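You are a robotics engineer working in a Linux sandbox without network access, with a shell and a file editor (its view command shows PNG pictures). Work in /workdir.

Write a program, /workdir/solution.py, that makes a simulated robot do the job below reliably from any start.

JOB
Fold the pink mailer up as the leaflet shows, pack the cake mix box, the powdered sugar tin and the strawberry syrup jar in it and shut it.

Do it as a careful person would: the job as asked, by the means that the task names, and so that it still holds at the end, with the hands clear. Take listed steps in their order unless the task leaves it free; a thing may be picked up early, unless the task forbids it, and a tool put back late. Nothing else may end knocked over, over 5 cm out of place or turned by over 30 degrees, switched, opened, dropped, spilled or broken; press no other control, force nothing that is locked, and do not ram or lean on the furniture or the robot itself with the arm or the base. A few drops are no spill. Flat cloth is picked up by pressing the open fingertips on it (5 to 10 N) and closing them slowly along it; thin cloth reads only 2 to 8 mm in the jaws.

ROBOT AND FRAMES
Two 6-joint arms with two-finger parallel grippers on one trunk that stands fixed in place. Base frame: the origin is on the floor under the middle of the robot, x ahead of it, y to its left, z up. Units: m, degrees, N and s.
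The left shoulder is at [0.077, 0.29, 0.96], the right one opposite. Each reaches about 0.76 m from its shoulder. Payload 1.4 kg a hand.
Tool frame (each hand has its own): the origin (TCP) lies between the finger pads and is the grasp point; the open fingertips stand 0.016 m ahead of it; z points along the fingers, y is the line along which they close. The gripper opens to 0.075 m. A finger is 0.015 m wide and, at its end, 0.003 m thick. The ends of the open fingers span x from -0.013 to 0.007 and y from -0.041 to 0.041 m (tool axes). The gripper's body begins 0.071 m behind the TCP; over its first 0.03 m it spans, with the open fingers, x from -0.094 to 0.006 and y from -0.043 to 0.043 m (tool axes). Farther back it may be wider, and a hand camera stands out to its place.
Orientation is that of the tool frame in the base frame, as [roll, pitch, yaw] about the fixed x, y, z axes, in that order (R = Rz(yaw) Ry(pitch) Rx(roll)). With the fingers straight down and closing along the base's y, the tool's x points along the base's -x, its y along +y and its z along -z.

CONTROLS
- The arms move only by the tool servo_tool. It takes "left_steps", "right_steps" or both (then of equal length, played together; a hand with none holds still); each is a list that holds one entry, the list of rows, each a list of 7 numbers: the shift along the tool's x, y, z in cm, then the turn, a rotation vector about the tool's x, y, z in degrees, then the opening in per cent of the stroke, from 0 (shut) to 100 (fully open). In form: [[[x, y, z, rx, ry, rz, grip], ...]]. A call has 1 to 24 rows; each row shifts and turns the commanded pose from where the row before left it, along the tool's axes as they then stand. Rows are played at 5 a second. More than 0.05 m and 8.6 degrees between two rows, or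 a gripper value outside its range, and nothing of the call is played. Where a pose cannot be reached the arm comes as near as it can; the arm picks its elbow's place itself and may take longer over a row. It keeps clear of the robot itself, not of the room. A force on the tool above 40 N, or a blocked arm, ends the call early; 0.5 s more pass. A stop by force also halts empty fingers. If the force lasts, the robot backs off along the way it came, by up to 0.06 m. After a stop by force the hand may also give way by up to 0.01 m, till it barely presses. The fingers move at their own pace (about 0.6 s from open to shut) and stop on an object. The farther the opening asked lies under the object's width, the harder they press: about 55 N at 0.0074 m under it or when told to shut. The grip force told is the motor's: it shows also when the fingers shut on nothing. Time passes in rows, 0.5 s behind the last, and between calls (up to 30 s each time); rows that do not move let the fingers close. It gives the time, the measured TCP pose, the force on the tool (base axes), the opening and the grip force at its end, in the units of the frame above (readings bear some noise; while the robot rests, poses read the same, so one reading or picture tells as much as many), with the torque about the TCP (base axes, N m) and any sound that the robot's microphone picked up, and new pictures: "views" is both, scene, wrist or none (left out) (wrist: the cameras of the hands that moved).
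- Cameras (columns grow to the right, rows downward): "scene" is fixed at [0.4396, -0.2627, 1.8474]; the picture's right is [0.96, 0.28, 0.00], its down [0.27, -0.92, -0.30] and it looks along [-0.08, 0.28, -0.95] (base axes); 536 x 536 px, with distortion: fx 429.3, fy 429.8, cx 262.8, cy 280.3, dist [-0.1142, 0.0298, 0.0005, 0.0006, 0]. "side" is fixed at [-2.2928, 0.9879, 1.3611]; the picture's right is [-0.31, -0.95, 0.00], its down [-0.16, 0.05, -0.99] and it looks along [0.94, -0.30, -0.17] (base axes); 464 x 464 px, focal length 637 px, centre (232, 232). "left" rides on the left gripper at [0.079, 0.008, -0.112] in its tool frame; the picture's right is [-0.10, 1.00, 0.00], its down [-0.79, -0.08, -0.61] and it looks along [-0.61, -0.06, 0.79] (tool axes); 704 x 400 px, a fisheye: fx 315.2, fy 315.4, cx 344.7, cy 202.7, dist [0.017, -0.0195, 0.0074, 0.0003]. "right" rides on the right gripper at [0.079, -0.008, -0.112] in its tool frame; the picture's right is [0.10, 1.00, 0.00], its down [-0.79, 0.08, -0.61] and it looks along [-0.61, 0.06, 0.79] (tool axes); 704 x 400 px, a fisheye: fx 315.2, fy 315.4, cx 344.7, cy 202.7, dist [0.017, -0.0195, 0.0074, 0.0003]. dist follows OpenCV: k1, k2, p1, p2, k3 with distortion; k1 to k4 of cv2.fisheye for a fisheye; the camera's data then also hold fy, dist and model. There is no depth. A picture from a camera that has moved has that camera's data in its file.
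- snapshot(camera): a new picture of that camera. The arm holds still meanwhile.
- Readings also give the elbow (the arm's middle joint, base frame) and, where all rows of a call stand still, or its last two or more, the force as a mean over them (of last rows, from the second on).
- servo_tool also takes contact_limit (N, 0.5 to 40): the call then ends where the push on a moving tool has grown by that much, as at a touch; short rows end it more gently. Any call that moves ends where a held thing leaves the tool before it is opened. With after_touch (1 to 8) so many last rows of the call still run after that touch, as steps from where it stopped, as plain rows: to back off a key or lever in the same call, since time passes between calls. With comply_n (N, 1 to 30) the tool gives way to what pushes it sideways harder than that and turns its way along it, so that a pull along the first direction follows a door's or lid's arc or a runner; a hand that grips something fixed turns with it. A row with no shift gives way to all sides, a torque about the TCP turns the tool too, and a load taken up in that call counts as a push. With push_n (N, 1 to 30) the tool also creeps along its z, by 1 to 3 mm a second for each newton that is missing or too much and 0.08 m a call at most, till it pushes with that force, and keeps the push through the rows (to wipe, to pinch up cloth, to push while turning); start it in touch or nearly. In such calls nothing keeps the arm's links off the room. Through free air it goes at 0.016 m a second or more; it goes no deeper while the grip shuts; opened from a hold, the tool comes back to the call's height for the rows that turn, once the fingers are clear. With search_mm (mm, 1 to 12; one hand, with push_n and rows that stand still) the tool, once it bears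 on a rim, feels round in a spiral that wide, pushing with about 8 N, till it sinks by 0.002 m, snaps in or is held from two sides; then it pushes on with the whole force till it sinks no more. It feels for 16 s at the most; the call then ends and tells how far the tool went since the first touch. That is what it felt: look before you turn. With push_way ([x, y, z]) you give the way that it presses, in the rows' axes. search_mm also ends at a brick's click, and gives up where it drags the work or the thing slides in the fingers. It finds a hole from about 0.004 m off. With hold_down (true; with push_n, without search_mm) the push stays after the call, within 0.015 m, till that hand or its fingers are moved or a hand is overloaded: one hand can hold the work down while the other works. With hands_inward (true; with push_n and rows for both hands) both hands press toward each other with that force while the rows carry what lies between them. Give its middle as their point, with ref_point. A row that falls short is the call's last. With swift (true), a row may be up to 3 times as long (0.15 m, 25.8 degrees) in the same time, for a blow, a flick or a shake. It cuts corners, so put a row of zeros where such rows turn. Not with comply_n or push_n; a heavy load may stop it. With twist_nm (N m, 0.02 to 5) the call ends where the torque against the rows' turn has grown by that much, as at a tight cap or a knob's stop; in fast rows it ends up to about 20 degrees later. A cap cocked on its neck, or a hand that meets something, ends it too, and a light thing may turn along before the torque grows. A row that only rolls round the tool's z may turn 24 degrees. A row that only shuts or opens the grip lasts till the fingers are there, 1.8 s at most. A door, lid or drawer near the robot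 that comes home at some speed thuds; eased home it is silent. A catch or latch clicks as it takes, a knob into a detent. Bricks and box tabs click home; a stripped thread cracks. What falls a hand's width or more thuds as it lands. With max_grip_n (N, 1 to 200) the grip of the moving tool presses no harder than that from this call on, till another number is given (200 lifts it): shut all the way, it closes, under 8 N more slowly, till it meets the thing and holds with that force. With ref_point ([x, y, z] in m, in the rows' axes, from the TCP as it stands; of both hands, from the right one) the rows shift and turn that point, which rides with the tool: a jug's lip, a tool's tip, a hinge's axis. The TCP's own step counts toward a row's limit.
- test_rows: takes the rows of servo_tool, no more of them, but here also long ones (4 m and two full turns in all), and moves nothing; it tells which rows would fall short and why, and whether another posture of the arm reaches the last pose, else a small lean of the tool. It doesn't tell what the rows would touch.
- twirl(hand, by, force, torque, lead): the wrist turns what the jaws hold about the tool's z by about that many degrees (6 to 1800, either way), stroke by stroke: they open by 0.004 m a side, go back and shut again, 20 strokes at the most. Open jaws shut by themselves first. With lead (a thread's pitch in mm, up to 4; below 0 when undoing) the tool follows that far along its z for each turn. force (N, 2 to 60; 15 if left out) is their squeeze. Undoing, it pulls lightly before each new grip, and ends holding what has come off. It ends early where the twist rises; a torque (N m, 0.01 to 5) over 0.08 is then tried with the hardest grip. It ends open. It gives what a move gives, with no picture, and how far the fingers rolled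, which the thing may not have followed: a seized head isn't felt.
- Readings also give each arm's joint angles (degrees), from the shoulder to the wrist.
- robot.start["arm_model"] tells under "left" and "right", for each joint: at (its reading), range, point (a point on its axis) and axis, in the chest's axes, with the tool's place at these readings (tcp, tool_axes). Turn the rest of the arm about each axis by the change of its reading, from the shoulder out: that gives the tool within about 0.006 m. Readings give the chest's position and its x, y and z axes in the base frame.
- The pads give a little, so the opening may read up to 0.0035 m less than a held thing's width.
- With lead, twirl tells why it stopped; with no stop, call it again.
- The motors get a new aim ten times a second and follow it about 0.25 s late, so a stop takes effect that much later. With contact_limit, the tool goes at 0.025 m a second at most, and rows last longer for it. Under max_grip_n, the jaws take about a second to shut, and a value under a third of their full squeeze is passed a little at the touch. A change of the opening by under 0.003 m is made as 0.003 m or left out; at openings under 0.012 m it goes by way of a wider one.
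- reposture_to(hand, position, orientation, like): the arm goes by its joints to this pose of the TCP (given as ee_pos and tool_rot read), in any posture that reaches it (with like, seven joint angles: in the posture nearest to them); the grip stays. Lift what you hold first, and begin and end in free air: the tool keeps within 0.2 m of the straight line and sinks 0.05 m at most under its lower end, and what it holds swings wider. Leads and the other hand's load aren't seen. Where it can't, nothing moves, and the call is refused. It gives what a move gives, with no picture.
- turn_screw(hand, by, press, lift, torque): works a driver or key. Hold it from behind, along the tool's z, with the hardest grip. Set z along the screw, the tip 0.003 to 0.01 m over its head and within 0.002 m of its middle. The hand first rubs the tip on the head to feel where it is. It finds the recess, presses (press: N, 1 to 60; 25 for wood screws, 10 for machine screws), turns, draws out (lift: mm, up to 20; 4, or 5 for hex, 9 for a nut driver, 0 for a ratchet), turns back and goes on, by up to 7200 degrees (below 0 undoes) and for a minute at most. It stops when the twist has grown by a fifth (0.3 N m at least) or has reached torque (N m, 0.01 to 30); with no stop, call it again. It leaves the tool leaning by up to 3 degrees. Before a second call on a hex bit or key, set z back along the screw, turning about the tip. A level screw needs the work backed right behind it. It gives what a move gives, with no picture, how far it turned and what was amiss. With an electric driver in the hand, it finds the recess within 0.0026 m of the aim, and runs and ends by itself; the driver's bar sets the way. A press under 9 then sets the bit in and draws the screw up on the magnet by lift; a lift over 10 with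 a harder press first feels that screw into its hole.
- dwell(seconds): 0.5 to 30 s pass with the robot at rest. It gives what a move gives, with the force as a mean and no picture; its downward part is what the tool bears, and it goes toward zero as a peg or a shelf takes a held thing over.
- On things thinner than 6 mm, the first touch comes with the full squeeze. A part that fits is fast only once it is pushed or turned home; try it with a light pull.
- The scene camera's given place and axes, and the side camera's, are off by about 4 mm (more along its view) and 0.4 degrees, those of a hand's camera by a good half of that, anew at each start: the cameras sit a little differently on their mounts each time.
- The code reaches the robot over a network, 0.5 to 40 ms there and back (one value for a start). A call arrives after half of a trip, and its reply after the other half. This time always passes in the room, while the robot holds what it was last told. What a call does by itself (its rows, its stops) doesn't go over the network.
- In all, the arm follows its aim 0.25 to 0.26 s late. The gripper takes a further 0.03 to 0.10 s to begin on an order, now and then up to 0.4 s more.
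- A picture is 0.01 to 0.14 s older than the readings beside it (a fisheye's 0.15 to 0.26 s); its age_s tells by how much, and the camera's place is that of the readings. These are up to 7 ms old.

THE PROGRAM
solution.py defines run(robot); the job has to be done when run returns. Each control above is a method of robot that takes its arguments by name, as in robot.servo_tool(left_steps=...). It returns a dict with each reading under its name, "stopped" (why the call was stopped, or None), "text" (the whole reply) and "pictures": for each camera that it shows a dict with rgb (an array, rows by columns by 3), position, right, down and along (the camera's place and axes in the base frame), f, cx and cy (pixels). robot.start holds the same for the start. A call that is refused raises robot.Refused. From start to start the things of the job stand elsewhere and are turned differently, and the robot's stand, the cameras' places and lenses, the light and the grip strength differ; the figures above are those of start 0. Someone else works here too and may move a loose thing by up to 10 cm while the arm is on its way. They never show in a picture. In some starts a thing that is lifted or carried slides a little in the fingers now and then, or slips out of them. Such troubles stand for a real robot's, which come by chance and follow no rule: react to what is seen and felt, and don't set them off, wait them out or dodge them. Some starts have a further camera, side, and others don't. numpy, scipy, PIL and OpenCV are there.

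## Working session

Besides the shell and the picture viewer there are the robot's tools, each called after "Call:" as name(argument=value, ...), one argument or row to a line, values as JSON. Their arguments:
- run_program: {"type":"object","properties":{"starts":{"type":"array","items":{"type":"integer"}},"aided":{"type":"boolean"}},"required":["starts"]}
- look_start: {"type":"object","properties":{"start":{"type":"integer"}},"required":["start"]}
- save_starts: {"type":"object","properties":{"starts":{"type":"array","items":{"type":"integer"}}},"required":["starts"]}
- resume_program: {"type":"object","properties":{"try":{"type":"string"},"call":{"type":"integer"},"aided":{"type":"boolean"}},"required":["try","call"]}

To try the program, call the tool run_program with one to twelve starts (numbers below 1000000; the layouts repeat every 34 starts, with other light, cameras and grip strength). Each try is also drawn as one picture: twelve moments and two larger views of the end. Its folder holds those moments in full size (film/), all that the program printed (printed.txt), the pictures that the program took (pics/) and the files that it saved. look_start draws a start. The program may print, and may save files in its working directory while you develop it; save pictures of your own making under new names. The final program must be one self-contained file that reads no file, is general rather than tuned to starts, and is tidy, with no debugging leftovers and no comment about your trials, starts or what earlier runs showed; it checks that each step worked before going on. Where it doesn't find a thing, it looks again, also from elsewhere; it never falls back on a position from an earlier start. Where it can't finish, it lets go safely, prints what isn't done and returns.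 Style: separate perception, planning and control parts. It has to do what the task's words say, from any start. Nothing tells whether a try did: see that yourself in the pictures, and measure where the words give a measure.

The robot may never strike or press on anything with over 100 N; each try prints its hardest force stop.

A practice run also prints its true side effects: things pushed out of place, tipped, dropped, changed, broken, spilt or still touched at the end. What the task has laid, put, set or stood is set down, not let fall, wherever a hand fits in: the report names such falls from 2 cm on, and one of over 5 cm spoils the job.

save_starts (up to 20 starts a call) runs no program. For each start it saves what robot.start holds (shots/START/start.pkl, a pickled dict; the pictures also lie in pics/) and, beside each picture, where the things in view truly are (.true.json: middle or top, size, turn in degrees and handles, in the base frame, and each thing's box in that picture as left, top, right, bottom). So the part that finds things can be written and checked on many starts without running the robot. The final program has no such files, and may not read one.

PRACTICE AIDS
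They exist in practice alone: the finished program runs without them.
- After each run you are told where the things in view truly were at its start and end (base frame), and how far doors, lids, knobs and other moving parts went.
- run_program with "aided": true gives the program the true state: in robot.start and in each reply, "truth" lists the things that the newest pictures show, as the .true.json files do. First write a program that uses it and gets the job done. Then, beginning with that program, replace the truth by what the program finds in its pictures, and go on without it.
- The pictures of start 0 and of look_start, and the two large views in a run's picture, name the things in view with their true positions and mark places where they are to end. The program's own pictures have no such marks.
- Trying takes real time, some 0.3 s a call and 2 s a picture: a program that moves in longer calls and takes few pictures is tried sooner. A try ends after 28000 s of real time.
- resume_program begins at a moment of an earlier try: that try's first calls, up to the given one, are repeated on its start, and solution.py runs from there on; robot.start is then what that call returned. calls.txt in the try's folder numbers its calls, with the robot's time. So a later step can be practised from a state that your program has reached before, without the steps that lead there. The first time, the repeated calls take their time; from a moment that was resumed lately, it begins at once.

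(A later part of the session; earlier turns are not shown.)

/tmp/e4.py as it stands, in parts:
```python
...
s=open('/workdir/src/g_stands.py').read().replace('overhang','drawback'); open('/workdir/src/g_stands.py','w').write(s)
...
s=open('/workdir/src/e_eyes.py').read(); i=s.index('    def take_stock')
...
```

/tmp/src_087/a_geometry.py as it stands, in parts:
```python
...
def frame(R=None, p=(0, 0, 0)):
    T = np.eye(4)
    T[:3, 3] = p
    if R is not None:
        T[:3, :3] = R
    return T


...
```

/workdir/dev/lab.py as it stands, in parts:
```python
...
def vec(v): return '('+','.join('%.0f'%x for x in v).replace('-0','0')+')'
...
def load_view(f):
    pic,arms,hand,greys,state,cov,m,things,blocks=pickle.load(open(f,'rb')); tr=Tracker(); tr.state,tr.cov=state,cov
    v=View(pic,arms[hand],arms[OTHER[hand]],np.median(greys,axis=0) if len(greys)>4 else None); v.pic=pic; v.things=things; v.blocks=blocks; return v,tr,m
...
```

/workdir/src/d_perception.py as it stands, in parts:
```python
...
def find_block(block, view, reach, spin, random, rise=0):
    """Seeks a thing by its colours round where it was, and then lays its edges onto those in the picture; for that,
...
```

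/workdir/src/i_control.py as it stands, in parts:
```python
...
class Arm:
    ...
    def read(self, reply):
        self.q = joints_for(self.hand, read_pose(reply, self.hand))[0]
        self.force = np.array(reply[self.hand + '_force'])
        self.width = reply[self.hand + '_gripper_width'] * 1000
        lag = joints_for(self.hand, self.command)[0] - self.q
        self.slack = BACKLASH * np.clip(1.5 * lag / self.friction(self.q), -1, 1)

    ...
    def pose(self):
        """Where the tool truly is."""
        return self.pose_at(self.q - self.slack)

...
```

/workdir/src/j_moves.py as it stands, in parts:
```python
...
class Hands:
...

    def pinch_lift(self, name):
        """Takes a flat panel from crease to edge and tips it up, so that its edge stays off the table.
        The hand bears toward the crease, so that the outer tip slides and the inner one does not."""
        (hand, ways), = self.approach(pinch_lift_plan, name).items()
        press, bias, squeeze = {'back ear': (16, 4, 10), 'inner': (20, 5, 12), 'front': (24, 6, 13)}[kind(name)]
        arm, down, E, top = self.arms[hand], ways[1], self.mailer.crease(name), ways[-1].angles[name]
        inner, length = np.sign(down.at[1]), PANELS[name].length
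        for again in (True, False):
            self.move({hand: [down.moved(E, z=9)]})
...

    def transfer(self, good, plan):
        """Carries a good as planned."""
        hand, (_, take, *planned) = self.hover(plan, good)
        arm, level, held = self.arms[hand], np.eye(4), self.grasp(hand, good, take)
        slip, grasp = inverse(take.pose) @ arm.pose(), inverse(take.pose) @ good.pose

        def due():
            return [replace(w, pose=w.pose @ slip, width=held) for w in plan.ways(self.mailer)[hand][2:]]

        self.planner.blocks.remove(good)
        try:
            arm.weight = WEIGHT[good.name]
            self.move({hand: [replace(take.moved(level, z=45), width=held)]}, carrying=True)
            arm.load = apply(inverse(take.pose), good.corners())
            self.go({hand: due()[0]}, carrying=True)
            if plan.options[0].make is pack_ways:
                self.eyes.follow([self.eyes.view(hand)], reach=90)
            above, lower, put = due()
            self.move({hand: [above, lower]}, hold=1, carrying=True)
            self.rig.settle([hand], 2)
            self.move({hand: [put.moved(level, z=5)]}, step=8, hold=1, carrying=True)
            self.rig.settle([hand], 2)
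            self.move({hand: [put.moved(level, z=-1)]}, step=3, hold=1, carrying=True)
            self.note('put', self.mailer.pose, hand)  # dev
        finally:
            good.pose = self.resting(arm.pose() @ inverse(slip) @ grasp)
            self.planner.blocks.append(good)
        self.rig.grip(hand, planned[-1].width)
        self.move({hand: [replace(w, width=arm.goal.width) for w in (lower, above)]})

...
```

View /tmp/j1.png

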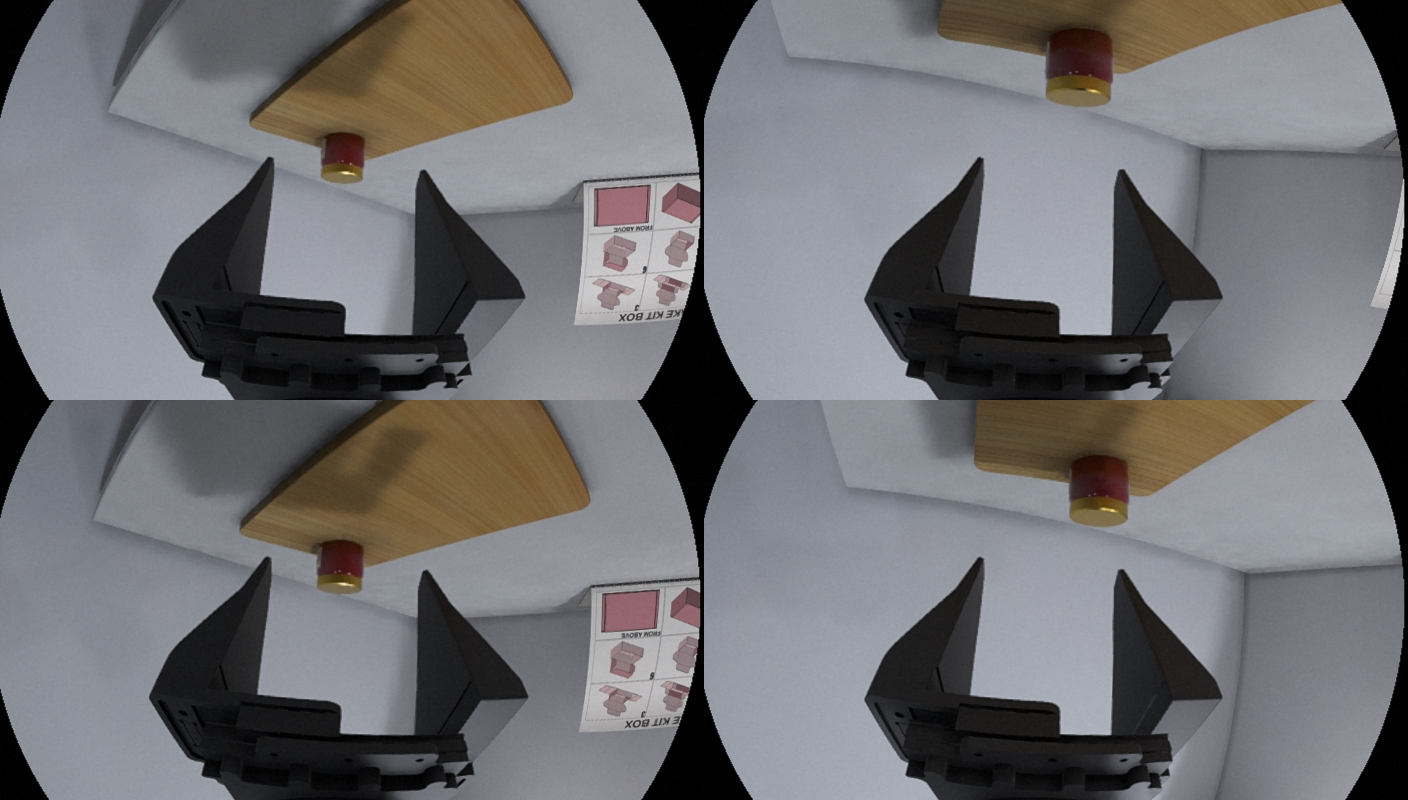

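```bash
cd /workdir && cat > /tmp/j2.py <<'E'
import sys,re; sys.path.insert(0,'/workdir/dev')
from lab import *
from multiprocessing import Pool
def one(a):
    d,name,tag,nxt=a
    v,tr,m=load_view(d+'/v_%s.pkl'%tag); b=[b for b in v.blocks if b.name==name][0]
    t=[np.array(t['centre'])*1000 for n,t in v.things.items() if name in n.split() and 'centre' in t][0]
    o=[]
    for rise in (0,7):
        f,q=find_block(b,v,45,90,np.random.default_rng(0),rise); o.append(np.r_[f.pose[:2,3]-nxt[:2],f.pose[2,3]-740])
    return '%s %s %s true%s hover%s fixed%s free%s'%(d[-3:],name,tag,vec(t[:2]),vec(nxt),vec(o[0]),vec(o[1])),o
jobs=[]
for d in sorted(glob.glob('runs/094_*')):
    L=open(d+'/log.txt').read().split('\n'); n=0
    for i,l in enumerate(L[:-2]):
        a=re.match(r'   find (cake|tin|jar) (\d+[lr])',l); b=re.match(r'   find (cake|tin|jar) \S+ \S+ \((.*?)\)',L[i+2])
        if a and b and re.match(r' -\d+  (fetch|pack)',L[i+1]) and a[1]==b[1] and n<5:
            x=np.array(eval(b[2]),float); jobs.append((d,a[1],a[2],x[[0,1,3]])); n+=1
with Pool(8) as p: R=p.map(one,jobs)
for r,o in R: print(r)
O=np.array([o for r,o in R]); print(np.sqrt((O[:,:,:2]**2).sum(-1).mean(0)))
E
OMP_NUM_THREADS=1 python3 /tmp/j2.py; grep -n "def riders" -A8 src/*.py; grep -n "def holds" -A8 src/*.py; grep -n "def joints_for" -A32 src/b_robot.py; grep -n "def packing_move" -A45 src/*.py
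```

```text
244 jar 082r true(555,-166) hover(557,-163,4) fixed(-9,-1,12) free(8,4,-4)
244 tin 087r true(585,-83) hover(581,-79,8) fixed(-1,-4,12) free(3,0,6)
244 cake 095r true(603,-106) hover(600,-101,7) fixed(-5,-4,12) free(2,-1,5)
244 cake 097r true(505,-224) hover(503,-222,8) fixed(-3,0,12) free(1,1,7)
251 cake 088l true(509,-116) hover(507,-128,12) fixed(-2,2,12) free(-1,1,11)
251 tin 093r true(591,-75) hover(587,-87,11) fixed(-1,2,12) free(3,4,7)
251 jar 098r true(640,-2) hover(642,-12,7) fixed(-4,-3,12) free(3,1,4)
251 jar 100l true(526,-111) hover(523,-119,7) fixed(0,-3,12) free(3,-6,8)
252 jar 069r true(550,-114) hover(552,-112,6) fixed(-3,-4,12) free(1,-2,8)
252 tin 074r true(634,-84) hover(632,-86,7) fixed(-1,-1,12) free(4,2,6)
252 cake 090r true(709,-104) hover(707,-107,7) fixed(2,1,12) free(5,2,9)
252 cake 092r true(712,-103) hover(711,-106,8) fixed(-5,0,12) free(2,2,7)
252 cake 094r true(712,-104) hover(711,-107,8) fixed(-4,0,12) free(4,2,6)
255 cake 073r true(693,-195) hover(693,-183,11) fixed(-5,-1,12) free(-1,0,8)
255 cake 075r true(537,-148) hover(537,-140,-2) fixed(-5,-4,0) free(0,-3,-5)
255 tin 080r true(733,-113) hover(732,-100,9) fixed(-6,-2,12) free(7,3,3)
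255 tin 082r true(681,-191) hover(682,-179,7) fixed(-5,-1,12) free(1,0,5)
255 jar 090r true(696,-38) hover(692,-25,9) fixed(-4,-7,12) free(12,7,1)
257 cake 077r true(696,-214) hover(687,-221,12) fixed(4,-1,12) free(5,-1,11)
257 cake 079r true(286,286) hover(282,281,-2) fixed(4,15,0) free(2,7,9)
257 tin 084r true(733,-131) hover(724,-140,5) fixed(-6,-4,12) free(8,0,2)
257 tin 086r true(572,-92) hover(565,-101,-8) fixed(-5,-2,0) free(9,5,-16)
257 jar 091r true(725,-43) hover(704,-54,5) fixed(6,-5,12) free(26,4,0)
260 tin 071r true(552,-235) hover(546,-235,7) fixed(1,-3,12) free(9,-2,4)
260 cake 076r true(551,-144) hover(551,-146,8) fixed(-8,-2,12) free(-2,0,6)
260 jar 081r true(596,-311) hover(594,-317,4) fixed(-9,1,12) free(1,1,3)
261 cake 080r true(644,-180) hover(642,-179,4) fixed(-5,0,12) free(1,1,5)
261 cake 082r true(614,-20) hover(612,-15,-5) fixed(-5,-6,0) free(1,-3,-5)
261 cake 084r true(611,-18) hover(609,-15,-4) fixed(-4,-3,0) free(2,0,-5)
261 cake 086r true(610,-19) hover(608,-18,-6) fixed(-2,0,0) free(2,1,-2)
261 cake 088r true(606,-20) hover(605,-16,-5) fixed(-6,-6,0) free(1,-3,-3)
262 jar 086r true(588,-200) hover(588,-201,7) fixed(-3,-1,12) free(4,0,6)
262 tin 091r true(676,-193) hover(673,-196,8) fixed(-1,-2,12) free(4,-1,7)
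262 cake 099r true(681,-236) hover(680,-239,7) fixed(-6,-2,12) free(1,-1,6)
262 cake 101r true(609,-241) hover(607,-245,8) fixed(-8,1,12) free(1,2,4)
265 cake 087l true(393,-156) hover(400,-152,5) fixed(-3,-2,12) free(-2,-3,11)
265 cake 089l true(316,-43) hover(318,-42,0) fixed(2,1,0) free(3,0,-2)
265 tin 094r true(423,-242) hover(434,-240,6) fixed(-7,-3,12) free(1,-1,3)
265 jar 099r true(489,-300) hover(497,-301,10) fixed(-3,-1,12) free(10,0,1)
265 jar 101l true(396,-21) hover(402,-19,-4) fixed(-1,0,0) free(3,-3,-5)
266 jar 076r true(555,-75) hover(557,-57,6) fixed(-3,-4,12) free(0,-2,8)
266 jar 078l true(403,-7) hover(404,0,0) fixed(1,-2,0) free(4,-4,-4)
266 jar 080l true(404,-6) hover(405,1,1) fixed(1,0,0) free(4,-3,-4)
266 jar 082l true(403,-6) hover(404,7,-4) fixed(1,-7,0) free(4,-10,-4)
266 jar 084l true(398,-6) hover(402,-1,-5) fixed(-1,0,0) free(3,-4,-4)
[5.7 6.6]
src/g_stands.py:82:def riders(planner):
src/g_stands.py-83-    """The board and the goods that stand on it."""
src/g_stands.py-84-    board = planner.block('board')
src/g_stands.py-85-    return [b for b in planner.blocks if b.name != 'leaflet' and outside(apply(inverse(board.pose), b.pose[:3, 3]), board.edges) < 0]
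src/g_stands.py-86-
src/g_stands.py-87-
src/g_stands.py-88-def choose_stand(planner, stage, shunned=()):
src/g_stands.py-89-    """The pose for a stage, or None if the mailer may stay where it is. The board may be in its way, at a cost.
src/g_stands.py-90-    At the `shunned` places the arms have met their limits."""
src/c_mailer.py:88:    def holds(self, block):
src/c_mailer.py-89-        """Whether a thing stands on the base."""
src/c_mailer.py-90-        return outside(apply(inverse(self.pose), block.corners()), EDGES[0]).max() < 4
src/c_mailer.py-91-
src/c_mailer.py-92-    def crease(self, name):
src/c_mailer.py-93-        """A frame under a crease, fixed to the parent panel: x along it, the flat panel toward -y."""
src/c_mailer.py-94-        p = PANELS[name]
src/c_mailer.py-95-        return self.frames()[p.parent] @ frame(rz(p.outward + 90), (*p.crease, 0))
src/c_mailer.py-96-
41:def joints_for(hand, T):
42-    """Joint angles for a tool pose, and the room (degrees) that they leave to the limits."""
43-    R = T[:3, :3]
44-    centre = T[:3, 3] - R @ WRIST_TO_TCP - MOUNT[hand]
45-    swing = np.arctan2(centre[1], centre[0])
46-    W = rz(-np.degrees(swing)) @ R @ FLANGE_TO_TOOL.T
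47-    pitch = np.arctan2(-W[2, 0], W[0, 0])
48-    x, z = np.hypot(centre[0], centre[1]) - 20 - WRIST * np.cos(pitch), centre[2] + WRIST * np.sin(pitch)
49-    fore, span = np.linalg.norm(FOREARM), np.hypot(x, z)
50-    bend = np.arccos(np.clip((span ** 2 - UPPER_ARM ** 2 - fore ** 2) / (2 * UPPER_ARM * fore), -1, 1))
51-    shoulder = np.arctan2(x, z) - np.arctan2(fore * np.sin(bend), UPPER_ARM + fore * np.cos(bend))
52-    elbow = bend - np.arctan2(FOREARM[0], FOREARM[2])
53-    q = np.array([swing, shoulder, elbow, pitch - shoulder - elbow,
54-                  np.arcsin(np.clip(W[1, 0], -1, 1)), np.arctan2(-W[1, 2], W[1, 1])])
55-    return q, min(room_of(q), 7 + (UPPER_ARM + fore - span - 8) * 0.9)
56-
57-
58-def room_of(q):
59-    """Degrees to the nearest joint limit, a stretched elbow included."""
60-    return np.degrees(min((q - LOW).min(), (HIGH - q).min(), 0.55 * (q[2] + np.arctan2(FOREARM[0], FOREARM[2]) - 0.2)))
61-
62-
63-def joint_axes(hand, chain):
64-    """The direction of each joint's axis, and a point on it."""
65-    axes = np.array([chain[0][:3, 2], chain[0][:3, 1], chain[0][:3, 1], chain[0][:3, 1], chain[3][:3, 2], chain[4][:3, 0]])
66-    return axes, np.array([MOUNT[hand]] + [chain[i][:3, 3] for i in (0, 1, 2, 4, 4)])
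67-
68-
69-def jacobian(hand, q):
70-    """Shift (mm) and turn (rad) of the tool for each radian of each joint."""
71-    chain = links(hand, q)
72-    axes, points = joint_axes(hand, chain)
73-    return np.vstack([np.cross(axes, chain[5][:3, 3] - points).T, axes.T])
src/g_stands.py:149:def packing_move(planner, good):
src/g_stands.py-150-    """What to do next to get a good into the box: 'carry' or 'turn' it by a plan, or 'shift' the board by a vector."""
src/g_stands.py-151-    direct = pack_plan(planner, good)
src/g_stands.py-152-    if direct.value > 0.3:
src/g_stands.py-153-        return 'carry', direct
src/g_stands.py-154-    fetch = fetch_plan(planner, good)
src/g_stands.py-155-    if fetch.value > 0.45:
src/g_stands.py-156-        return 'carry', fetch
src/g_stands.py-157-    plan = max(direct, fetch, key=lambda p: p.value)
src/g_stands.py-158-    by, value = nearing_shift(planner, good, max(plan.value, 0) + 0.1)
src/g_stands.py-159-    turn_plan = Plan(0) if good.round or value > 0.45 else nudge_plan(planner, good)
src/g_stands.py-160-    if turn_plan.options:
src/g_stands.py-161-        return 'turn', turn_plan
src/g_stands.py-162-    return ('carry', plan) if by is None else ('shift', by)
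src/g_stands.py-163-
src/g_stands.py-164-
src/g_stands.py-165-def next_stop(planner, target):
src/g_stands.py-166-    """Where to slide the mailer next on its way to the target pose, keeping off the other things."""
src/g_stands.py-167-    start, end = place_of(planner.mailer.pose), place_of(target)
src/g_stands.py-168-    detours = np.random.default_rng(0).normal(0, 1, (120, 3)) * np.outer(np.linspace(0, 1, 120), (70, 70, 18))
src/g_stands.py-169-    wanted = min(*margins(planner, [start, end]), 12)
src/g_stands.py-170-
src/g_stands.py-171-    def cost(detour):
src/g_stands.py-172-        via = (start + end) / 2 + detour
src/g_stands.py-173-        tight = wanted - margins(planner, np.vstack([np.linspace(start, via, 6), np.linspace(via, end, 6)])).min()
src/g_stands.py-174-        return max(tight - 2, 0) + 0.05 * np.linalg.norm(detour * (1, 1, 3))
src/g_stands.py-175-
src/g_stands.py-176-    detour = min(detours, key=cost)
src/g_stands.py-177-    leg = (start + end) / 2 + detour - start if detour.any() else end - start
src/g_stands.py-178-    return poses_of([start + leg / np.ceil(max(np.linalg.norm(leg[:2]) / 170, abs(leg[2]) / 36, 1e-3))], TABLE)[0]
```

```bash
cd /workdir && for s in 244 251 252 255 257 260 262 265 266; do echo "### $s"; grep -h "done with\|broke off\|REALIGN" runs/094_start$s/log.txt | grep -v "side, pinch_lift$\|in, front_ear$\|things$\|wing, wing$\|goods, transfer$\|back$" | sed 's/ s: done with//; s/pinch_lift/pl/g; s/transfer/tr/g' | cut -c1-130 | tr '\n' '|'; echo; done; sed -n '/== 11/,/== 12/p' runs/094_start266/log.txt | grep -v "taken\|^   find" | cut -c1-170
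```

```text
### 244
REALIGN left True (3,0)|102 creasing a side, drag, pl|REALIGN left True (2,1)|REALIGN right False (17,2)|227 raising the front wall, drag, pl, scoop|301 folding a back ear in, carry, pl, scoop|353 folding a back ear in, pl, scoop|427 folding a front ear in, carry, front_ear|536 s: roll broke off: stopped in row 16 (right hand): the arm was blocked; the commanded pose is now the measured one|539 rolling a side in, roll|REALIGN right True (15,4)|REALIGN left False (11,8)|632 rolling a side in, take_over, carry, back_ear, roll|814 packing the goods, shove, tr, tr|982 shutting the lid, shut|1013 putting the board back, shove|
### 251
119 creasing a side, drag, drag, pl|241 raising the front wall, drag, pl, scoop|313 folding a back ear in, carry, pl, scoop|362 folding a back ear in, pl, scoop|425 folding a front ear in, carry, front_ear|535 rolling a side in, roll|616 rolling a side in, take_over, back_ear, roll|716 packing the goods, shove, tr|845 packing the goods, tr, tr|932 folding a wing, carry, wing|1003 shutting the lid, shut|1038 putting the board back, shove|
### 252
177 raising the front wall, pl, scoop|251 folding a back ear in, carry, pl, scoop|298 folding a back ear in, pl, scoop|447 rolling a side in, roll|REALIGN left True (2,0)|REALIGN right True (2,1)|543 rolling a side in, take_over, carry, back_ear, roll|746 s: tr broke off: stopped in row 1 (right hand): the held thing left the tool; the commanded pose is now the measured one|REALIGN right True (2,1)|771 s: tr broke off: stopped in row 3 (right hand): the held thing left the tool; the commanded pose is now the measured one|REALIGN right True (4,1)|850 packing the goods, shove, nudge, shove, shove, tr, tr, tr, tr|986 shutting the lid, shut|1014 putting the board back, shove|
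### 255
194 raising the front wall, drag, pl, scoop|247 folding a back ear in, pl, scoop|299 folding a back ear in, pl, scoop|369 folding a front ear in, carry, front_ear|473 rolling a side in, roll| -483REALIGN left True (2,1)|REALIGN left True (1,0)|REALIGN right True (2,1)|574 rolling a side in, take_over, carry, back_ear, roll|653 packing the goods, tr, tr|728 packing the goods, tr, tr|827 packing the goods, shove, tr, tr|990 shutting the lid, shut|1020 putting the board back, shove|
### 257
128 creasing a side, drag, drag, pl|234 raising the front wall, pl, scoop|286 folding a back ear in, pl, scoop|334 folding a back ear in, pl, scoop|389 folding a front ear in, carry, front_ear|506 rolling a side in, roll|REALIGN left True (2,1)|REALIGN right True (20,8)|614 rolling a side in, take_over, carry, back_ear, roll|693 packing the goods, tr, tr|774 packing the goods, tr, tr|853 packing the goods, tr, tr|969 folding a wing, carry, wing|1050 shutting the lid, shut|
### 260
REALIGN left True (2,0)|178 raising the front wall, pl, scoop|250 folding a back ear in, carry, pl, scoop|REALIGN right False (16,3)|297 folding a back ear in, pl, scoop|435 rolling a side in, roll|518 rolling a side in, take_over, carry, back_ear, roll|790 shutting the lid, shut|
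### 262
141 creasing a side, drag, drag, drag, drag, pl|245 raising the front wall, pl, scoop|302 folding a back ear in, pl, scoop|352 folding a back ear in, pl, scoop|407 folding a front ear in, carry, front_ear|522 rolling a side in, roll| -553REALIGN left True (24,10)|REALIGN left True (1,0)|REALIGN right True (3,0)|614 rolling a side in, take_over, carry, carry, back_ear, roll|780 packing the goods, shove, tr, tr|972 shutting the lid, carry, shut|1002 putting the board back, shove|
### 265
REALIGN left True (1,0)|REALIGN right False (17,2)|229 raising the front wall, pl, scoop, scoop|328 folding a back ear in, carry, pl, carry, scoop|379 folding a back ear in, pl, scoop|514 s: roll broke off: the side is not between the jaws|542 s: roll broke off: a hand is caught on something|586 rolling a side in, roll, roll, roll|REALIGN left False (17,2)|656 s: roll broke off: the side is not between the jaws|694 s: roll broke off: a hand is caught on something|754 rolling a side in, take_over, back_ear, roll, roll, roll|828 packing the goods, tr, tr|940 packing the goods, tr, tr|REALIGN left True (1,0)|1123 shutting the lid, carry, shut|
### 266
REALIGN left True (2,0)|174 raising the front wall, pl, scoop|REALIGN right False (17,1)|244 folding a back ear in, carry, pl, scoop|293 folding a back ear in, pl, scoop|355 folding a front ear in, carry, front_ear|458 s: roll broke off: stopped in row 13 (right hand): the arm was blocked; the commanded pose is now the measured one|REALIGN right True (3,0)|508 s: roll broke off: stopped in row 16 (right hand): the arm was blocked; the commanded pose is now the measured one|512 rolling a side in, roll, roll|REALIGN right True (17,5)|REALIGN left True (9,7)|623 rolling a side in, take_over, back_ear, roll|785 packing the goods, tr, tr, tr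, tr, tr|945 packing the goods, shove, tr, tr|1048 folding a wing, shove, carry, wing|1136 shutting the lid, shut|1167 putting the board back, shove|
== 11 pack[] t=623 call 668 cpu 100
 -675  fetchR jar 0.91 (274,163,38) cam-23 lean(28,-12) || (207,15,26) cam-52 lean(19,-24)
     put  R e(-2,1,2) F(0,0,-1) w44.4 g12 | 
 -725  fetchL jar 0.85 (214,16,26) cam-172 lean(0,0) || (212,11,26) cam-174 lean(0,0)
     put  L e(1,1,2) F(0,-1,0) w42.4 g14 | 
 -773  fetchL jar 0.87 (211,17,26) cam-175 lean(0,0) || (212,11,26) cam-174 lean(0,0)
     put  L e(0,0,1) F(0,0,4) w41.2 g12 | 
 -819  fetchR jar 0.72 (206,21,26) cam-54 lean(24,-34) || (210,18,26) cam-92 lean(-1,-42)
     put  R e(-2,1,-1) F(0,-1,0) w44.2 g15 | 
 -855  packL jar 0.31 (208,16,26) cam-51 lean(16,-20) || (37,-24,29) cam-90 lean(0,-26)
   086  li-3 | 
     put  L e(1,-1,1) F(1,1,1) w44.2 g11 | 
   087  li-3 | 
785 s: done with packing the goods, transfer, transfer, transfer, transfer, transfer
== 12 pack[] t=785 call 884 cpu 111
```

```bash
cd /workdir && grep -n "^def \|^class " src/f1_steps.py | tail -32; sed -n '/^def grasps/,/^def shove_ways/p' src/f1_steps.py | head -170; sed -n '/^class Option/,/^class Planner/p' src/f0_planning.py; sed -n '/    def best/,/    def route/p' src/f0_planning.py
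```

```text
285:def roll_plan(planner, side):
298:def grasp_of(good, lean, tilt=0, skew=0):
304:def set_at(grasp, pose, **changes):
308:def take_ways(grasp, source):
313:def place_for(planner, good):
326:def misplaced(planner, good):
333:def put_ways(mailer, good, place, lean, skew):
340:def pack_ways(mailer, good, place, lean, spin, skew):
345:def pack_plan(planner, good):
352:def adjust_ways(mailer, good, now, place, lean, part):
359:def adjust_plan(planner, good):
365:def free_spots(planner, good, hand, far):
391:def fetch_ways(_, good, grasp, spin, target=None):
400:def take_plan(planner, good, hand):
408:def take_value(planner, moved, good):
414:def fetch_plan(planner, good):
427:def resting_on(planner, pose, margin):
433:def nudge_ways(_, place, camera, lean, good):
440:def nudge_plan(planner, good):
456:def shove_ways(_, place, camera, lean, board, by):
463:def shove_plan(planner, by):
472:def wing_ways(mailer, side, swing, start, end, last=174, radius=47):
485:def wing_plan(planner, side):
492:def twist_ways(mailer, along, skew, last):
504:def over_lid(mailer, along, skew, lid, flap, lean, slack):
514:def lid_ways(mailer, rest, first, along, skew, final, tuck=128):
543:def lid_plan(planner):
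563:def drag_ways(mailer, place, camera, lean, target):
571:def drag_plan(planner, target):
580:def side_ways(mailer, side):
585:def carry_ways(mailer, target, make, *args):
592:def carry_plan(planner, target):
class Option:
    """One way of making a move: its cost, the hand, and how its waypoints follow from the mailer."""

    whim = 0.0      # how much chance adds to the costs, so that a move that has failed is made in another way
    random = np.random.default_rng(0)

    def __init__(self, cost, hand, make, *args):
        self.cost, self.hand, self.make, self.args = cost + Option.whim * Option.random.random(), hand, make, args

    def ways(self, mailer):
        return self.make(mailer, *self.args)


@dataclass
class Plan:
    """The options that were chosen, one a hand. Its value is the room that they leave, less their cost."""
    value: float
    options: tuple = ()

    def ways(self, mailer):
        return {option.hand: option.ways(mailer) for option in self.options}


class Planner:
    def best(self, options, beside=(), floor=None, rated=None):
        """The plan of the best option. `beside` are stances of the other arm; `rated` keeps ratings from call to call."""
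        plan = Plan(self.floor if floor is None else floor)
        if self.keeper and not beside:
            beside = [Stance(self.arms[self.keeper], self.arms[self.keeper].goal)]
        for option in sorted(options, key=lambda o: o.cost):
            if 1 - option.cost <= plan.value:
                break
            if option.hand == self.keeper:
                continue
            if rated is None:
                room, stances = self.rate(option.hand, option.ways(self.mailer), plan.value + option.cost)
            else:
                if option not in rated:
                    rated[option] = self.rate(option.hand, option.ways(self.mailer), plan.value + option.cost)
                room, stances = rated[option]
            if beside and room - option.cost > plan.value:
                room = min(room, arms_gap(stances, beside))
            if room - option.cost > plan.value:
                plan = Plan(room - option.cost, (option,))
        return plan

    def best_pair(self, workers, helpers):
        """The plan of the best of the workers' options together with one of the helpers' for the other hand."""
        ranked, rated, plan = [], {}, Plan(self.floor)
        for option in workers:
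            room, stances = self.rate(option.hand, option.ways(self.mailer), self.floor + option.cost)
            ranked.append((room - option.cost, option, stances))
        for own, option, stances in sorted(ranked, key=lambda r: -r[0]):
            if own <= plan.value:
                break
            helps = self.best([o for o in helpers if o.hand != option.hand], stances, plan.value, rated)
            if helps.options:
                plan = Plan(min(own, helps.value), (option, *helps.options))
        return plan

    def route(self, goals, attempt=0):
```

```bash
cd /workdir && sed -n 296,426p src/f1_steps.py; sed -n '/^class Planner/,/    def best(/p' src/f0_planning.py; sed -n '/== 9/,/== 11/p' runs/094_start265/log.txt | grep -v "^       x" | cut -c1-200
```

```text
def grasp_of(good, lean, tilt=0, skew=0):
    """Open jaws round a good that stands at the origin, across its width."""
    F = frame(rz(skew) @ ry(tilt), (0, 0, good.size[2] - np.interp(lean, [45, 60], [17, 13])))
    return way(F, (0, 1.5 + lean / 7, 0), -90, (0, -lean), min(OPEN, good.size[0] + 22), touch=(good.name, 'board'), room=6)


def set_at(grasp, pose, **changes):
    return replace(grasp, pose=pose @ grasp.pose, **changes)


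def take_ways(grasp, source):
    down = set_at(grasp, source, shy=SHY)
    return [down.moved(down.pose, z=-15).moved(source, z=50), down]


def place_for(planner, good):
    """A good's place in the box, and the gap that it has there before and behind it: midway between its neighbours."""
    to_box, (x, y) = inverse(planner.mailer.pose), PLACES[good.name][0]
    low, high = FREE_DEPTH + good.size[1] / 2 * np.array([1, -1])
    for other in GOODS:
        if good.round and other.round and other.name != good.name:
            block = planner.block(other.name)
            ox, oy = PLACES[other.name][0] if block.packed is None else (to_box @ block.pose)[:2, 3]
            reach = np.sqrt(max((good.size[0] + other.size[0]) ** 2 / 4 - (x - ox) ** 2, 0))
            low, high = (low, oy - reach) if oy > y else (oy + reach, high)
    return np.array([x, np.clip((low + high) / 2, y - 4, y + 4)]), (high - low) / 2


def misplaced(planner, good):
    """Whether a good in the box stands in the way of the flap, or of a good that is still to come."""
    others = [b for b in planner.blocks if b.round and good.round and b is not good and b.packed is None]
    return (apply(inverse(planner.mailer.pose), good.corners())[:, 1].min() < FREE_DEPTH[0] + 2 or
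            any(place_for(planner, other)[1] < 4.5 for other in others))


def put_ways(mailer, good, place, lean, skew):
    """From over the box down to a place in it. The front one of the round goods keeps forward on its way."""
    target = mailer.pose @ frame(rz(skew), (*place, CARD))
    put = set_at(grasp_of(good, lean), target, width=good.size[0] + 7, room=1, touch=tuple(PLACES))
    return [put.moved(target, y=-20, z=100), put.moved(target, y=-3 * (place[1] < 15), z=52), put]


def pack_ways(mailer, good, place, lean, spin, skew):
    """Take a good from where it stands, and set it in its place in the box."""
    return take_ways(grasp_of(good, lean), good.pose @ frame(rz(spin))) + put_ways(mailer, good, place, lean, skew)


def pack_plan(planner, good):
    leans, spins, skews = PLACES[good.name][1], range(0, 360, 20 if good.round else 180), (0, 15, -15) if good.round else (0,)
    across, place = {hand: max(-side * good.pose[1, 3], 0) / 1000 for hand, side in zip(HANDS, SIDES)}, place_for(planner, good)[0]
    return planner.best([Option(0.004 * abs(skew) + 0.02 * abs(lean - leans[0]) + across[hand], hand, pack_ways, good, place, lean, spin, skew)
                         for hand, lean, spin, skew in product(HANDS, leans, spins, skews)])


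def adjust_ways(mailer, good, now, place, lean, part):
    """Jaws that take a good in the box, a `part` of the way from its place to where it is `now`, and slide it there."""
    spot = np.array([now[0], place[1] + part * (now[1] - place[1])])
    down, up = (put_ways(mailer, good, p, lean, 0) for p in (spot, spot + place - now))
    return [replace(w, width=good.size[0] + 12) for w in down] + up[::-1]


def adjust_plan(planner, good):
    now, leans = (inverse(planner.mailer.pose) @ good.pose)[:2, 3], PLACES[good.name][1]
    return planner.best([Option(0.5 * (1 - part) + 0.02 * abs(lean - leans[0]), hand, adjust_ways, good, now, place_for(planner, good)[0], lean, part)
                         for hand, lean, part in product(HANDS, (*leans, leans[0] - 5), (1, 0.75, 0.5, 0.3))])


def free_spots(planner, good, hand, far):
    """Poses on the table or the board, about `far` from the arm's foot, where a good may stand for a while."""
    board = planner.block('board')
    spots = np.array(list(product(range(280, 700, 20), range(-560, 560, 20), [TABLE])), float)
    radial = np.degrees(np.arctan2(*(spots - MOUNT[hand]).T[1::-1]))
    rim = np.vstack([good.outline, (good.outline + np.roll(good.outline, 1, 0)) / 2])
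    poses, worth = [], []
    for spin in (0,) if good.round else (0, 30, -30, 60, -60):
        turns = np.array([rz(a - 90 + spin) for a in radial])
        feet = spots[:, None] + (turns[:, :, :2] @ rim.T).transpose(0, 2, 1)
        on_board = -outside(apply(inverse(board.pose), spots), board.edges) - 35
        room = np.minimum(outside(apply(inverse(board.pose), feet), board.edges).min(1) - 12, -outside(spots, planner.table) - 25)
        room = np.minimum(np.maximum(room, on_board), outside(apply(inverse(planner.mailer.pose), feet), EDGES[0]).min(1) - 50)
        for b in planner.blocks:
            if b is not good and b is not board:
                room = np.minimum(room, outside(apply(inverse(b.pose), feet), b.edges).min(1) - 15)
        for k in np.flatnonzero(room > 0):
            poses.append(frame(turns[k], spots[k] + (0, 0, board.size[2] * (on_board[k] > 0))))
            worth.append(min(room[k], 25) - 0.15 * abs(np.linalg.norm(spots[k, :2] - MOUNT[hand][:2]) - far) - 0.2 * abs(spin))
    chosen = []
    for k in np.argsort(worth)[::-1]:
        if len(chosen) < 10 and all(max(np.divide(apart(poses[k], c), (45, 20))) > 1 for c in chosen):
            chosen.append(poses[k])
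    return chosen


def fetch_ways(_, good, grasp, spin, target=None):
    """Take a good and, if there is a target, set it down there."""
    ways = take_ways(grasp, good.pose @ frame(rz(spin)))
    if target is not None:
        over, put = take_ways(replace(grasp, width=min(OPEN, good.size[0] + 14)), target)
        ways += [over, put.moved(target, z=25), put]
    return ways


def take_plan(planner, good, hand):
    """Takes a good in whatever grasp reaches it."""
    slants = [(0, 0)] if good.round else list(product((0, 8, -8, 15, -15), (0, 10, -10, 18, -18)))
    grasps = [(0.003 * lean + 0.025 * np.hypot(*slant), grasp_of(good, lean, *slant)) for lean, slant in product((0, 15, 30, 42, 50, 55), slants)]
    spins = range(0, 360, 10 if good.round else 180)
    return planner.best([Option(cost, hand, fetch_ways, good, grasp, spin) for (cost, grasp), spin in product(grasps, spins)])


def take_value(planner, moved, good):
    """How well a good could be taken if things stood elsewhere; `moved` gives their motions by name."""
    supposed = planner.supposing(floor=0, blocks=[b.at(moved.get(b.name, np.eye(4)) @ b.pose) for b in planner.blocks])
    return max(take_plan(supposed, supposed.block(good.name), hand).value for hand in HANDS)


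def fetch_plan(planner, good):
    """Takes a far good and sets it down where it can be taken anew."""
    for plan in sorted((take_plan(planner, good, hand) for hand in HANDS), key=lambda p: -p.value):
        for take in plan.options:
            lean = np.degrees(np.arccos(-take.args[1].pose[2, 2]))
            for spot in free_spots(planner, good, take.hand, np.interp(lean, [30, 55], [440, 560])):
                puts = planner.best([Option(take.cost, take.hand, fetch_ways, *take.args, spot @ frame(rz(spin)))
                                     for spin in range(0, 360, 20 if good.round else 180)], floor=min(plan.value, 0.6 - take.cost) - 0.01)
                if puts.options and pack_plan(planner.supposing(floor=0.4), good.at(spot)).options:
                    return puts
    return Plan(planner.floor)


class Planner:
    """Rates and chooses ways for the arms among the mailer and the blocks."""

    def __init__(self, arms):
        self.arms = arms
        self.mailer = None
        self.blocks = []
        self.table = None       # lines round the part of the table that things were seen to stand on
        self.keeper = None      # the hand that keeps hold of the mailer
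        self.floor = -0.6       # the least value of a plan

    def block(self, name):
        for block in self.blocks:
            if block.name == name:
                return block
        raise Trouble(f'the {name} was not found')

    def supposing(self, **changes):
        planner = copy(self)
        vars(planner).update(changes)
        return planner

    def rate(self, hand, ways, beat=-np.inf):
        """The least room along the waypoints (1 at most), and their stances. Gives up below `beat`."""
        stances, worst = [], 1.0
        for w in ways:
            stances.append(Stance(self.arms[hand], w))
            worst = min(worst, stances[-1].ease())
            if worst <= beat:
                return worst, stances
        for w, stance in zip(ways, stances):
            mailer = Mailer(w.carry @ self.mailer.pose, {**self.mailer.angles, **w.angles})
            worst = min(worst, stance.clearance(mailer, self.blocks, w.touch, w.room, w.shy))
            if worst <= beat:
                break
        return worst, stances

    def best(self, options, beside=(), floor=None, rated=None):
== 9 lock_side[] t=477 call 477 cpu 71
 -477  rollR 0.54 (263,0,21) cam-99 lean(28,-32)
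   067  067r:150/194 fr+3 r.ou+11 r.in-6 r.wi+5 l.baea+6 l.ou-6 l.wi-5 | 
     closed  R e(-3,4,14) F(1,-1,3) w16.8 g33 L e(-14,5,-3) F(0,-1,8) w2.1 g51 | M(418,188,-93) r.ri=77 r.in=94 l.baea=59
514 s: roll broke off: the side is not between the jaws
   069  d(3,15,1) li-5 r.baea+4 r.ou-3 r.in-14 l.baea+9 l.ou-5 l.wi-3 | ba=89 r.ou=51 r.ri=56 r.in=54
 -541  rollR 0.90 (148,0,92) cam-96 lean(20,-32)
   070  fl+5 r.frea+3 r.baea+4 r.in-14 r.wi-5 l.baea+9 l.wi-5 | 
542 s: roll broke off: a hand is caught on something
   072  fl+5 r.baea+4 r.ou-3 r.in-12 r.wi-4 l.baea+8 l.wi-6 | fr=89 r.frea=92 r.ou=51 r.ri=29 r.in=66
 -572  rollR 0.67 (153,0,96) cam-96 lean(20,-32)
   073  li-3 fl+5 r.baea+4 r.in-13 r.wi-5 l.baea+8 l.wi-9 | 
     closed  R e(5,4,5) F(-2,2,1) w12.0 g2 L e(-19,7,-5) F(0,-1,8) w2.1 g51 | M(421,195,-93) r.ri=64 r.in=112
    581.8 serv heard: click, click
     pressed  R e(-1,-1,-14) F(-6,2,22) w14.3 g0 | r.frea=90 r.ri=82 r.in=98 l.ou=1 89.7/82.2/270.0
586 s: done with rolling a side in, roll, roll, roll
== 10 lock_side[] t=586 call 616 cpu 83
 -616   074  d(0,5,2) li-3 fl+5 r.wi-4 l.frea-4 l.wi-6 | M(417,192,-94) l.baea=72
 -630  back_earL 0.48 (-147,34,45) cam-86 lean(-12,-34)
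   075  l.wi-6 | 
     bent  L e(4,3,0) F(-1,2,-1) w0.0 g39 | l.baea=101
   076  li-3 l.wi-6 | l.baea=91
 -641  rollL 0.62 (-263,0,6) cam-79 lean(-35,-32)
REALIGN left False (17,2)
   077  d(-5,4,1) li-4 fl+3 | 
     closed  L e(9,3,5) F(0,-1,4) w17.2 g30 R e(8,-10,-6) F(-1,-1,3) w8.6 g51 | l.ri=79 l.in=91
656 s: roll broke off: the side is not between the jaws
   079  li-6 fl+3 l.wi-4 | l.ou=50 l.ri=54 l.in=51
 -708  rollL 0.94 (-136,0,89) cam-84 lean(-20,-32)
   080  d(0,3,1) ba+3 li-6 | 
694 s: roll broke off: a hand is caught on something
   082  li-6 l.frea-3 | M(413,183,-93) fr=91 l.frea=92 l.ou=50 l.ri=21 l.in=70
 -741  rollL 0.99 (-146,0,94) cam-84 lean(-20,-32)
   083  ba+3 li-6 fl+3 l.frea-4 l.wi-3 | 
     closed  L e(4,9,5) F(1,0,2) w12.6 g1 R e(15,-5,-7) F(2,-1,2) w8.8 g50 | l.ri=56 l.in=119
    739.1 serv heard: click, click
     pressed  L e(3,-2,-6) F(4,2,19) w15.3 g0 | l.ri=81 l.in=100 89.7/80.7/269.9
   084  ba+4 li-7 fl+3 l.wi-4 | M(412,188,-93)
754 s: done with rolling a side in, take_over, back_ear, roll, roll, roll
== 11 pack[] t=754 call 795 cpu 128
```

```bash
cd /workdir && cat > /tmp/j3.py <<'E'
import sys,re; sys.path.insert(0,'/workdir/dev')
from lab import *
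for tag in ('098r','099r','100r','101r','102r','103r'):
    v,tr,m=load_view('runs/094_start261/v_%s.pkl'%tag); b=[b for b in v.blocks if b.name=='jar'][0]
    for x,reach in ((800,20),(800,30),(775,30),(750,30)):
        b.pose=frame(np.eye(3),(x,-257,752)); f,q=find_block(b,v,reach,8,np.random.default_rng(0),7); print(tag,x,reach,vec(f.pose[:3,3]-(0,0,740)),'%.2f'%q,end=' | ')
    print()
E
OMP_NUM_THREADS=1 python3 /tmp/j3.py; sed -n '/^def nearing_shift/,/^def packing_move/p' src/g_stands.py; sed -n '/    def ease/,/+12p' src/f0_planning.py 2>/dev/null| head -20; grep -n "def ease" -A8 src/f0_planning.py; sed -n 1,22p src/a_geometry.py; head -c 1500 tools/build.py
```

```text
098r 800 20 (807,-259,-4) 0.61 | 098r 800 30 (806,-259,-3) 0.61 | 098r 775 30 (806,-259,-3) 0.61 | 098r 750 30 (806,-259,-3) 0.61 | 
099r 800 20 (803,-258,-8) 0.50 | 099r 800 30 (803,-258,-7) 0.50 | 099r 775 30 (803,-258,-8) 0.50 | 099r 750 30 (803,-258,-8) 0.50 | 
100r 800 20 (786,-258,-4) 0.57 | 100r 800 30 (782,-259,-3) 0.58 | 100r 775 30 (765,-262,2) 0.58 | 100r 750 30 (766,-262,2) 0.58 | 
101r 800 20 (800,-257,-7) 0.60 | 101r 800 30 (801,-257,-7) 0.60 | 101r 775 30 (792,-255,4) 0.60 | 101r 750 30 (790,-255,4) 0.59 | 
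102r 800 20 (795,-256,-5) 0.57 | 102r 800 30 (792,-256,-4) 0.58 | 102r 775 30 (793,-256,-4) 0.58 | 102r 750 30 (786,-256,-3) 0.58 | 
103r 800 20 (804,-255,-6) 0.57 | 103r 800 30 (802,-256,-5) 0.57 | 103r 775 30 (804,-255,-6) 0.57 | 103r 750 30 (802,-256,-5) 0.57 | 
def nearing_shift(planner, good, value):
    """How to shift the board so that taking a good on it is worth more than `value` (None if there is no such way), and that worth."""
    def distance(by):
        return min(np.linalg.norm(good.pose[:3, 3] + by - MOUNT[hand]) for hand in HANDS)

    chosen = None
    shifts = sorted(board_shifts(planner), key=distance) if good in riders(planner) else []
    for far in (45, 60, 80, 105):
        for by in [by for by in shifts if abs(np.linalg.norm(by) - far) < 1][:2]:
            found = take_value(planner, {b.name: shift(*by) for b in riders(planner)}, good) - far / 1000
            if found > value and shove_plan(planner.supposing(floor=0), by).options:
                chosen, value = by, found
    return chosen, value


def packing_move(planner, good):
51:    def ease(self):
52-        """Room to the joint limits and to the robot's body: 1 is ample, 0 is none."""
53-        return min(self.room / 7, self.body_room())
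54-
55-    def body_room(self):
56-        """Room to the trunk's plate and to the arm's own foot."""
57-        over = np.concatenate([self.read, self.true])[:, ::2] - (160, 868)
58-        plate = np.where(over.max(1) > 0, np.hypot(*np.maximum(over, 0).T), over.max(1)) - np.tile(RADII, 2)
59-        foot = np.linalg.norm((self.read - self.mount).clip((-np.inf, -np.inf, 20)) - (0, 0, 20), axis=1) - RADII
"""Fold the pink mailer as its leaflet shows, pack the three goods in it and shut it.

Parts: geometry, models of robot and mailer, perception, planning, control, the steps of the job.
Lengths are in millimetres and angles in degrees, except for joint angles (radians).
"""
import re
from copy import copy, deepcopy
from dataclasses import dataclass, field, replace
from heapq import heappop, heappush
from itertools import product

import cv2
import numpy as np
from scipy.spatial import ConvexHull
from scipy.spatial.distance import cdist
from scipy.spatial.transform import Rotation


class Trouble(Exception):
    """A step could not be done as planned."""


import glob,sys
src='\n\n'.join(open(f).read() for f in sorted(glob.glob('/workdir/src/*.py')))
src=''.join(l for l in src.splitlines(True) if not l.rstrip().endswith('# dev'))
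compile(src,'solution','exec')
open('/workdir/dev/sol.py','w').write(src)
if len(sys.argv)>1: open('/workdir/solution.py','w').write(src)
```

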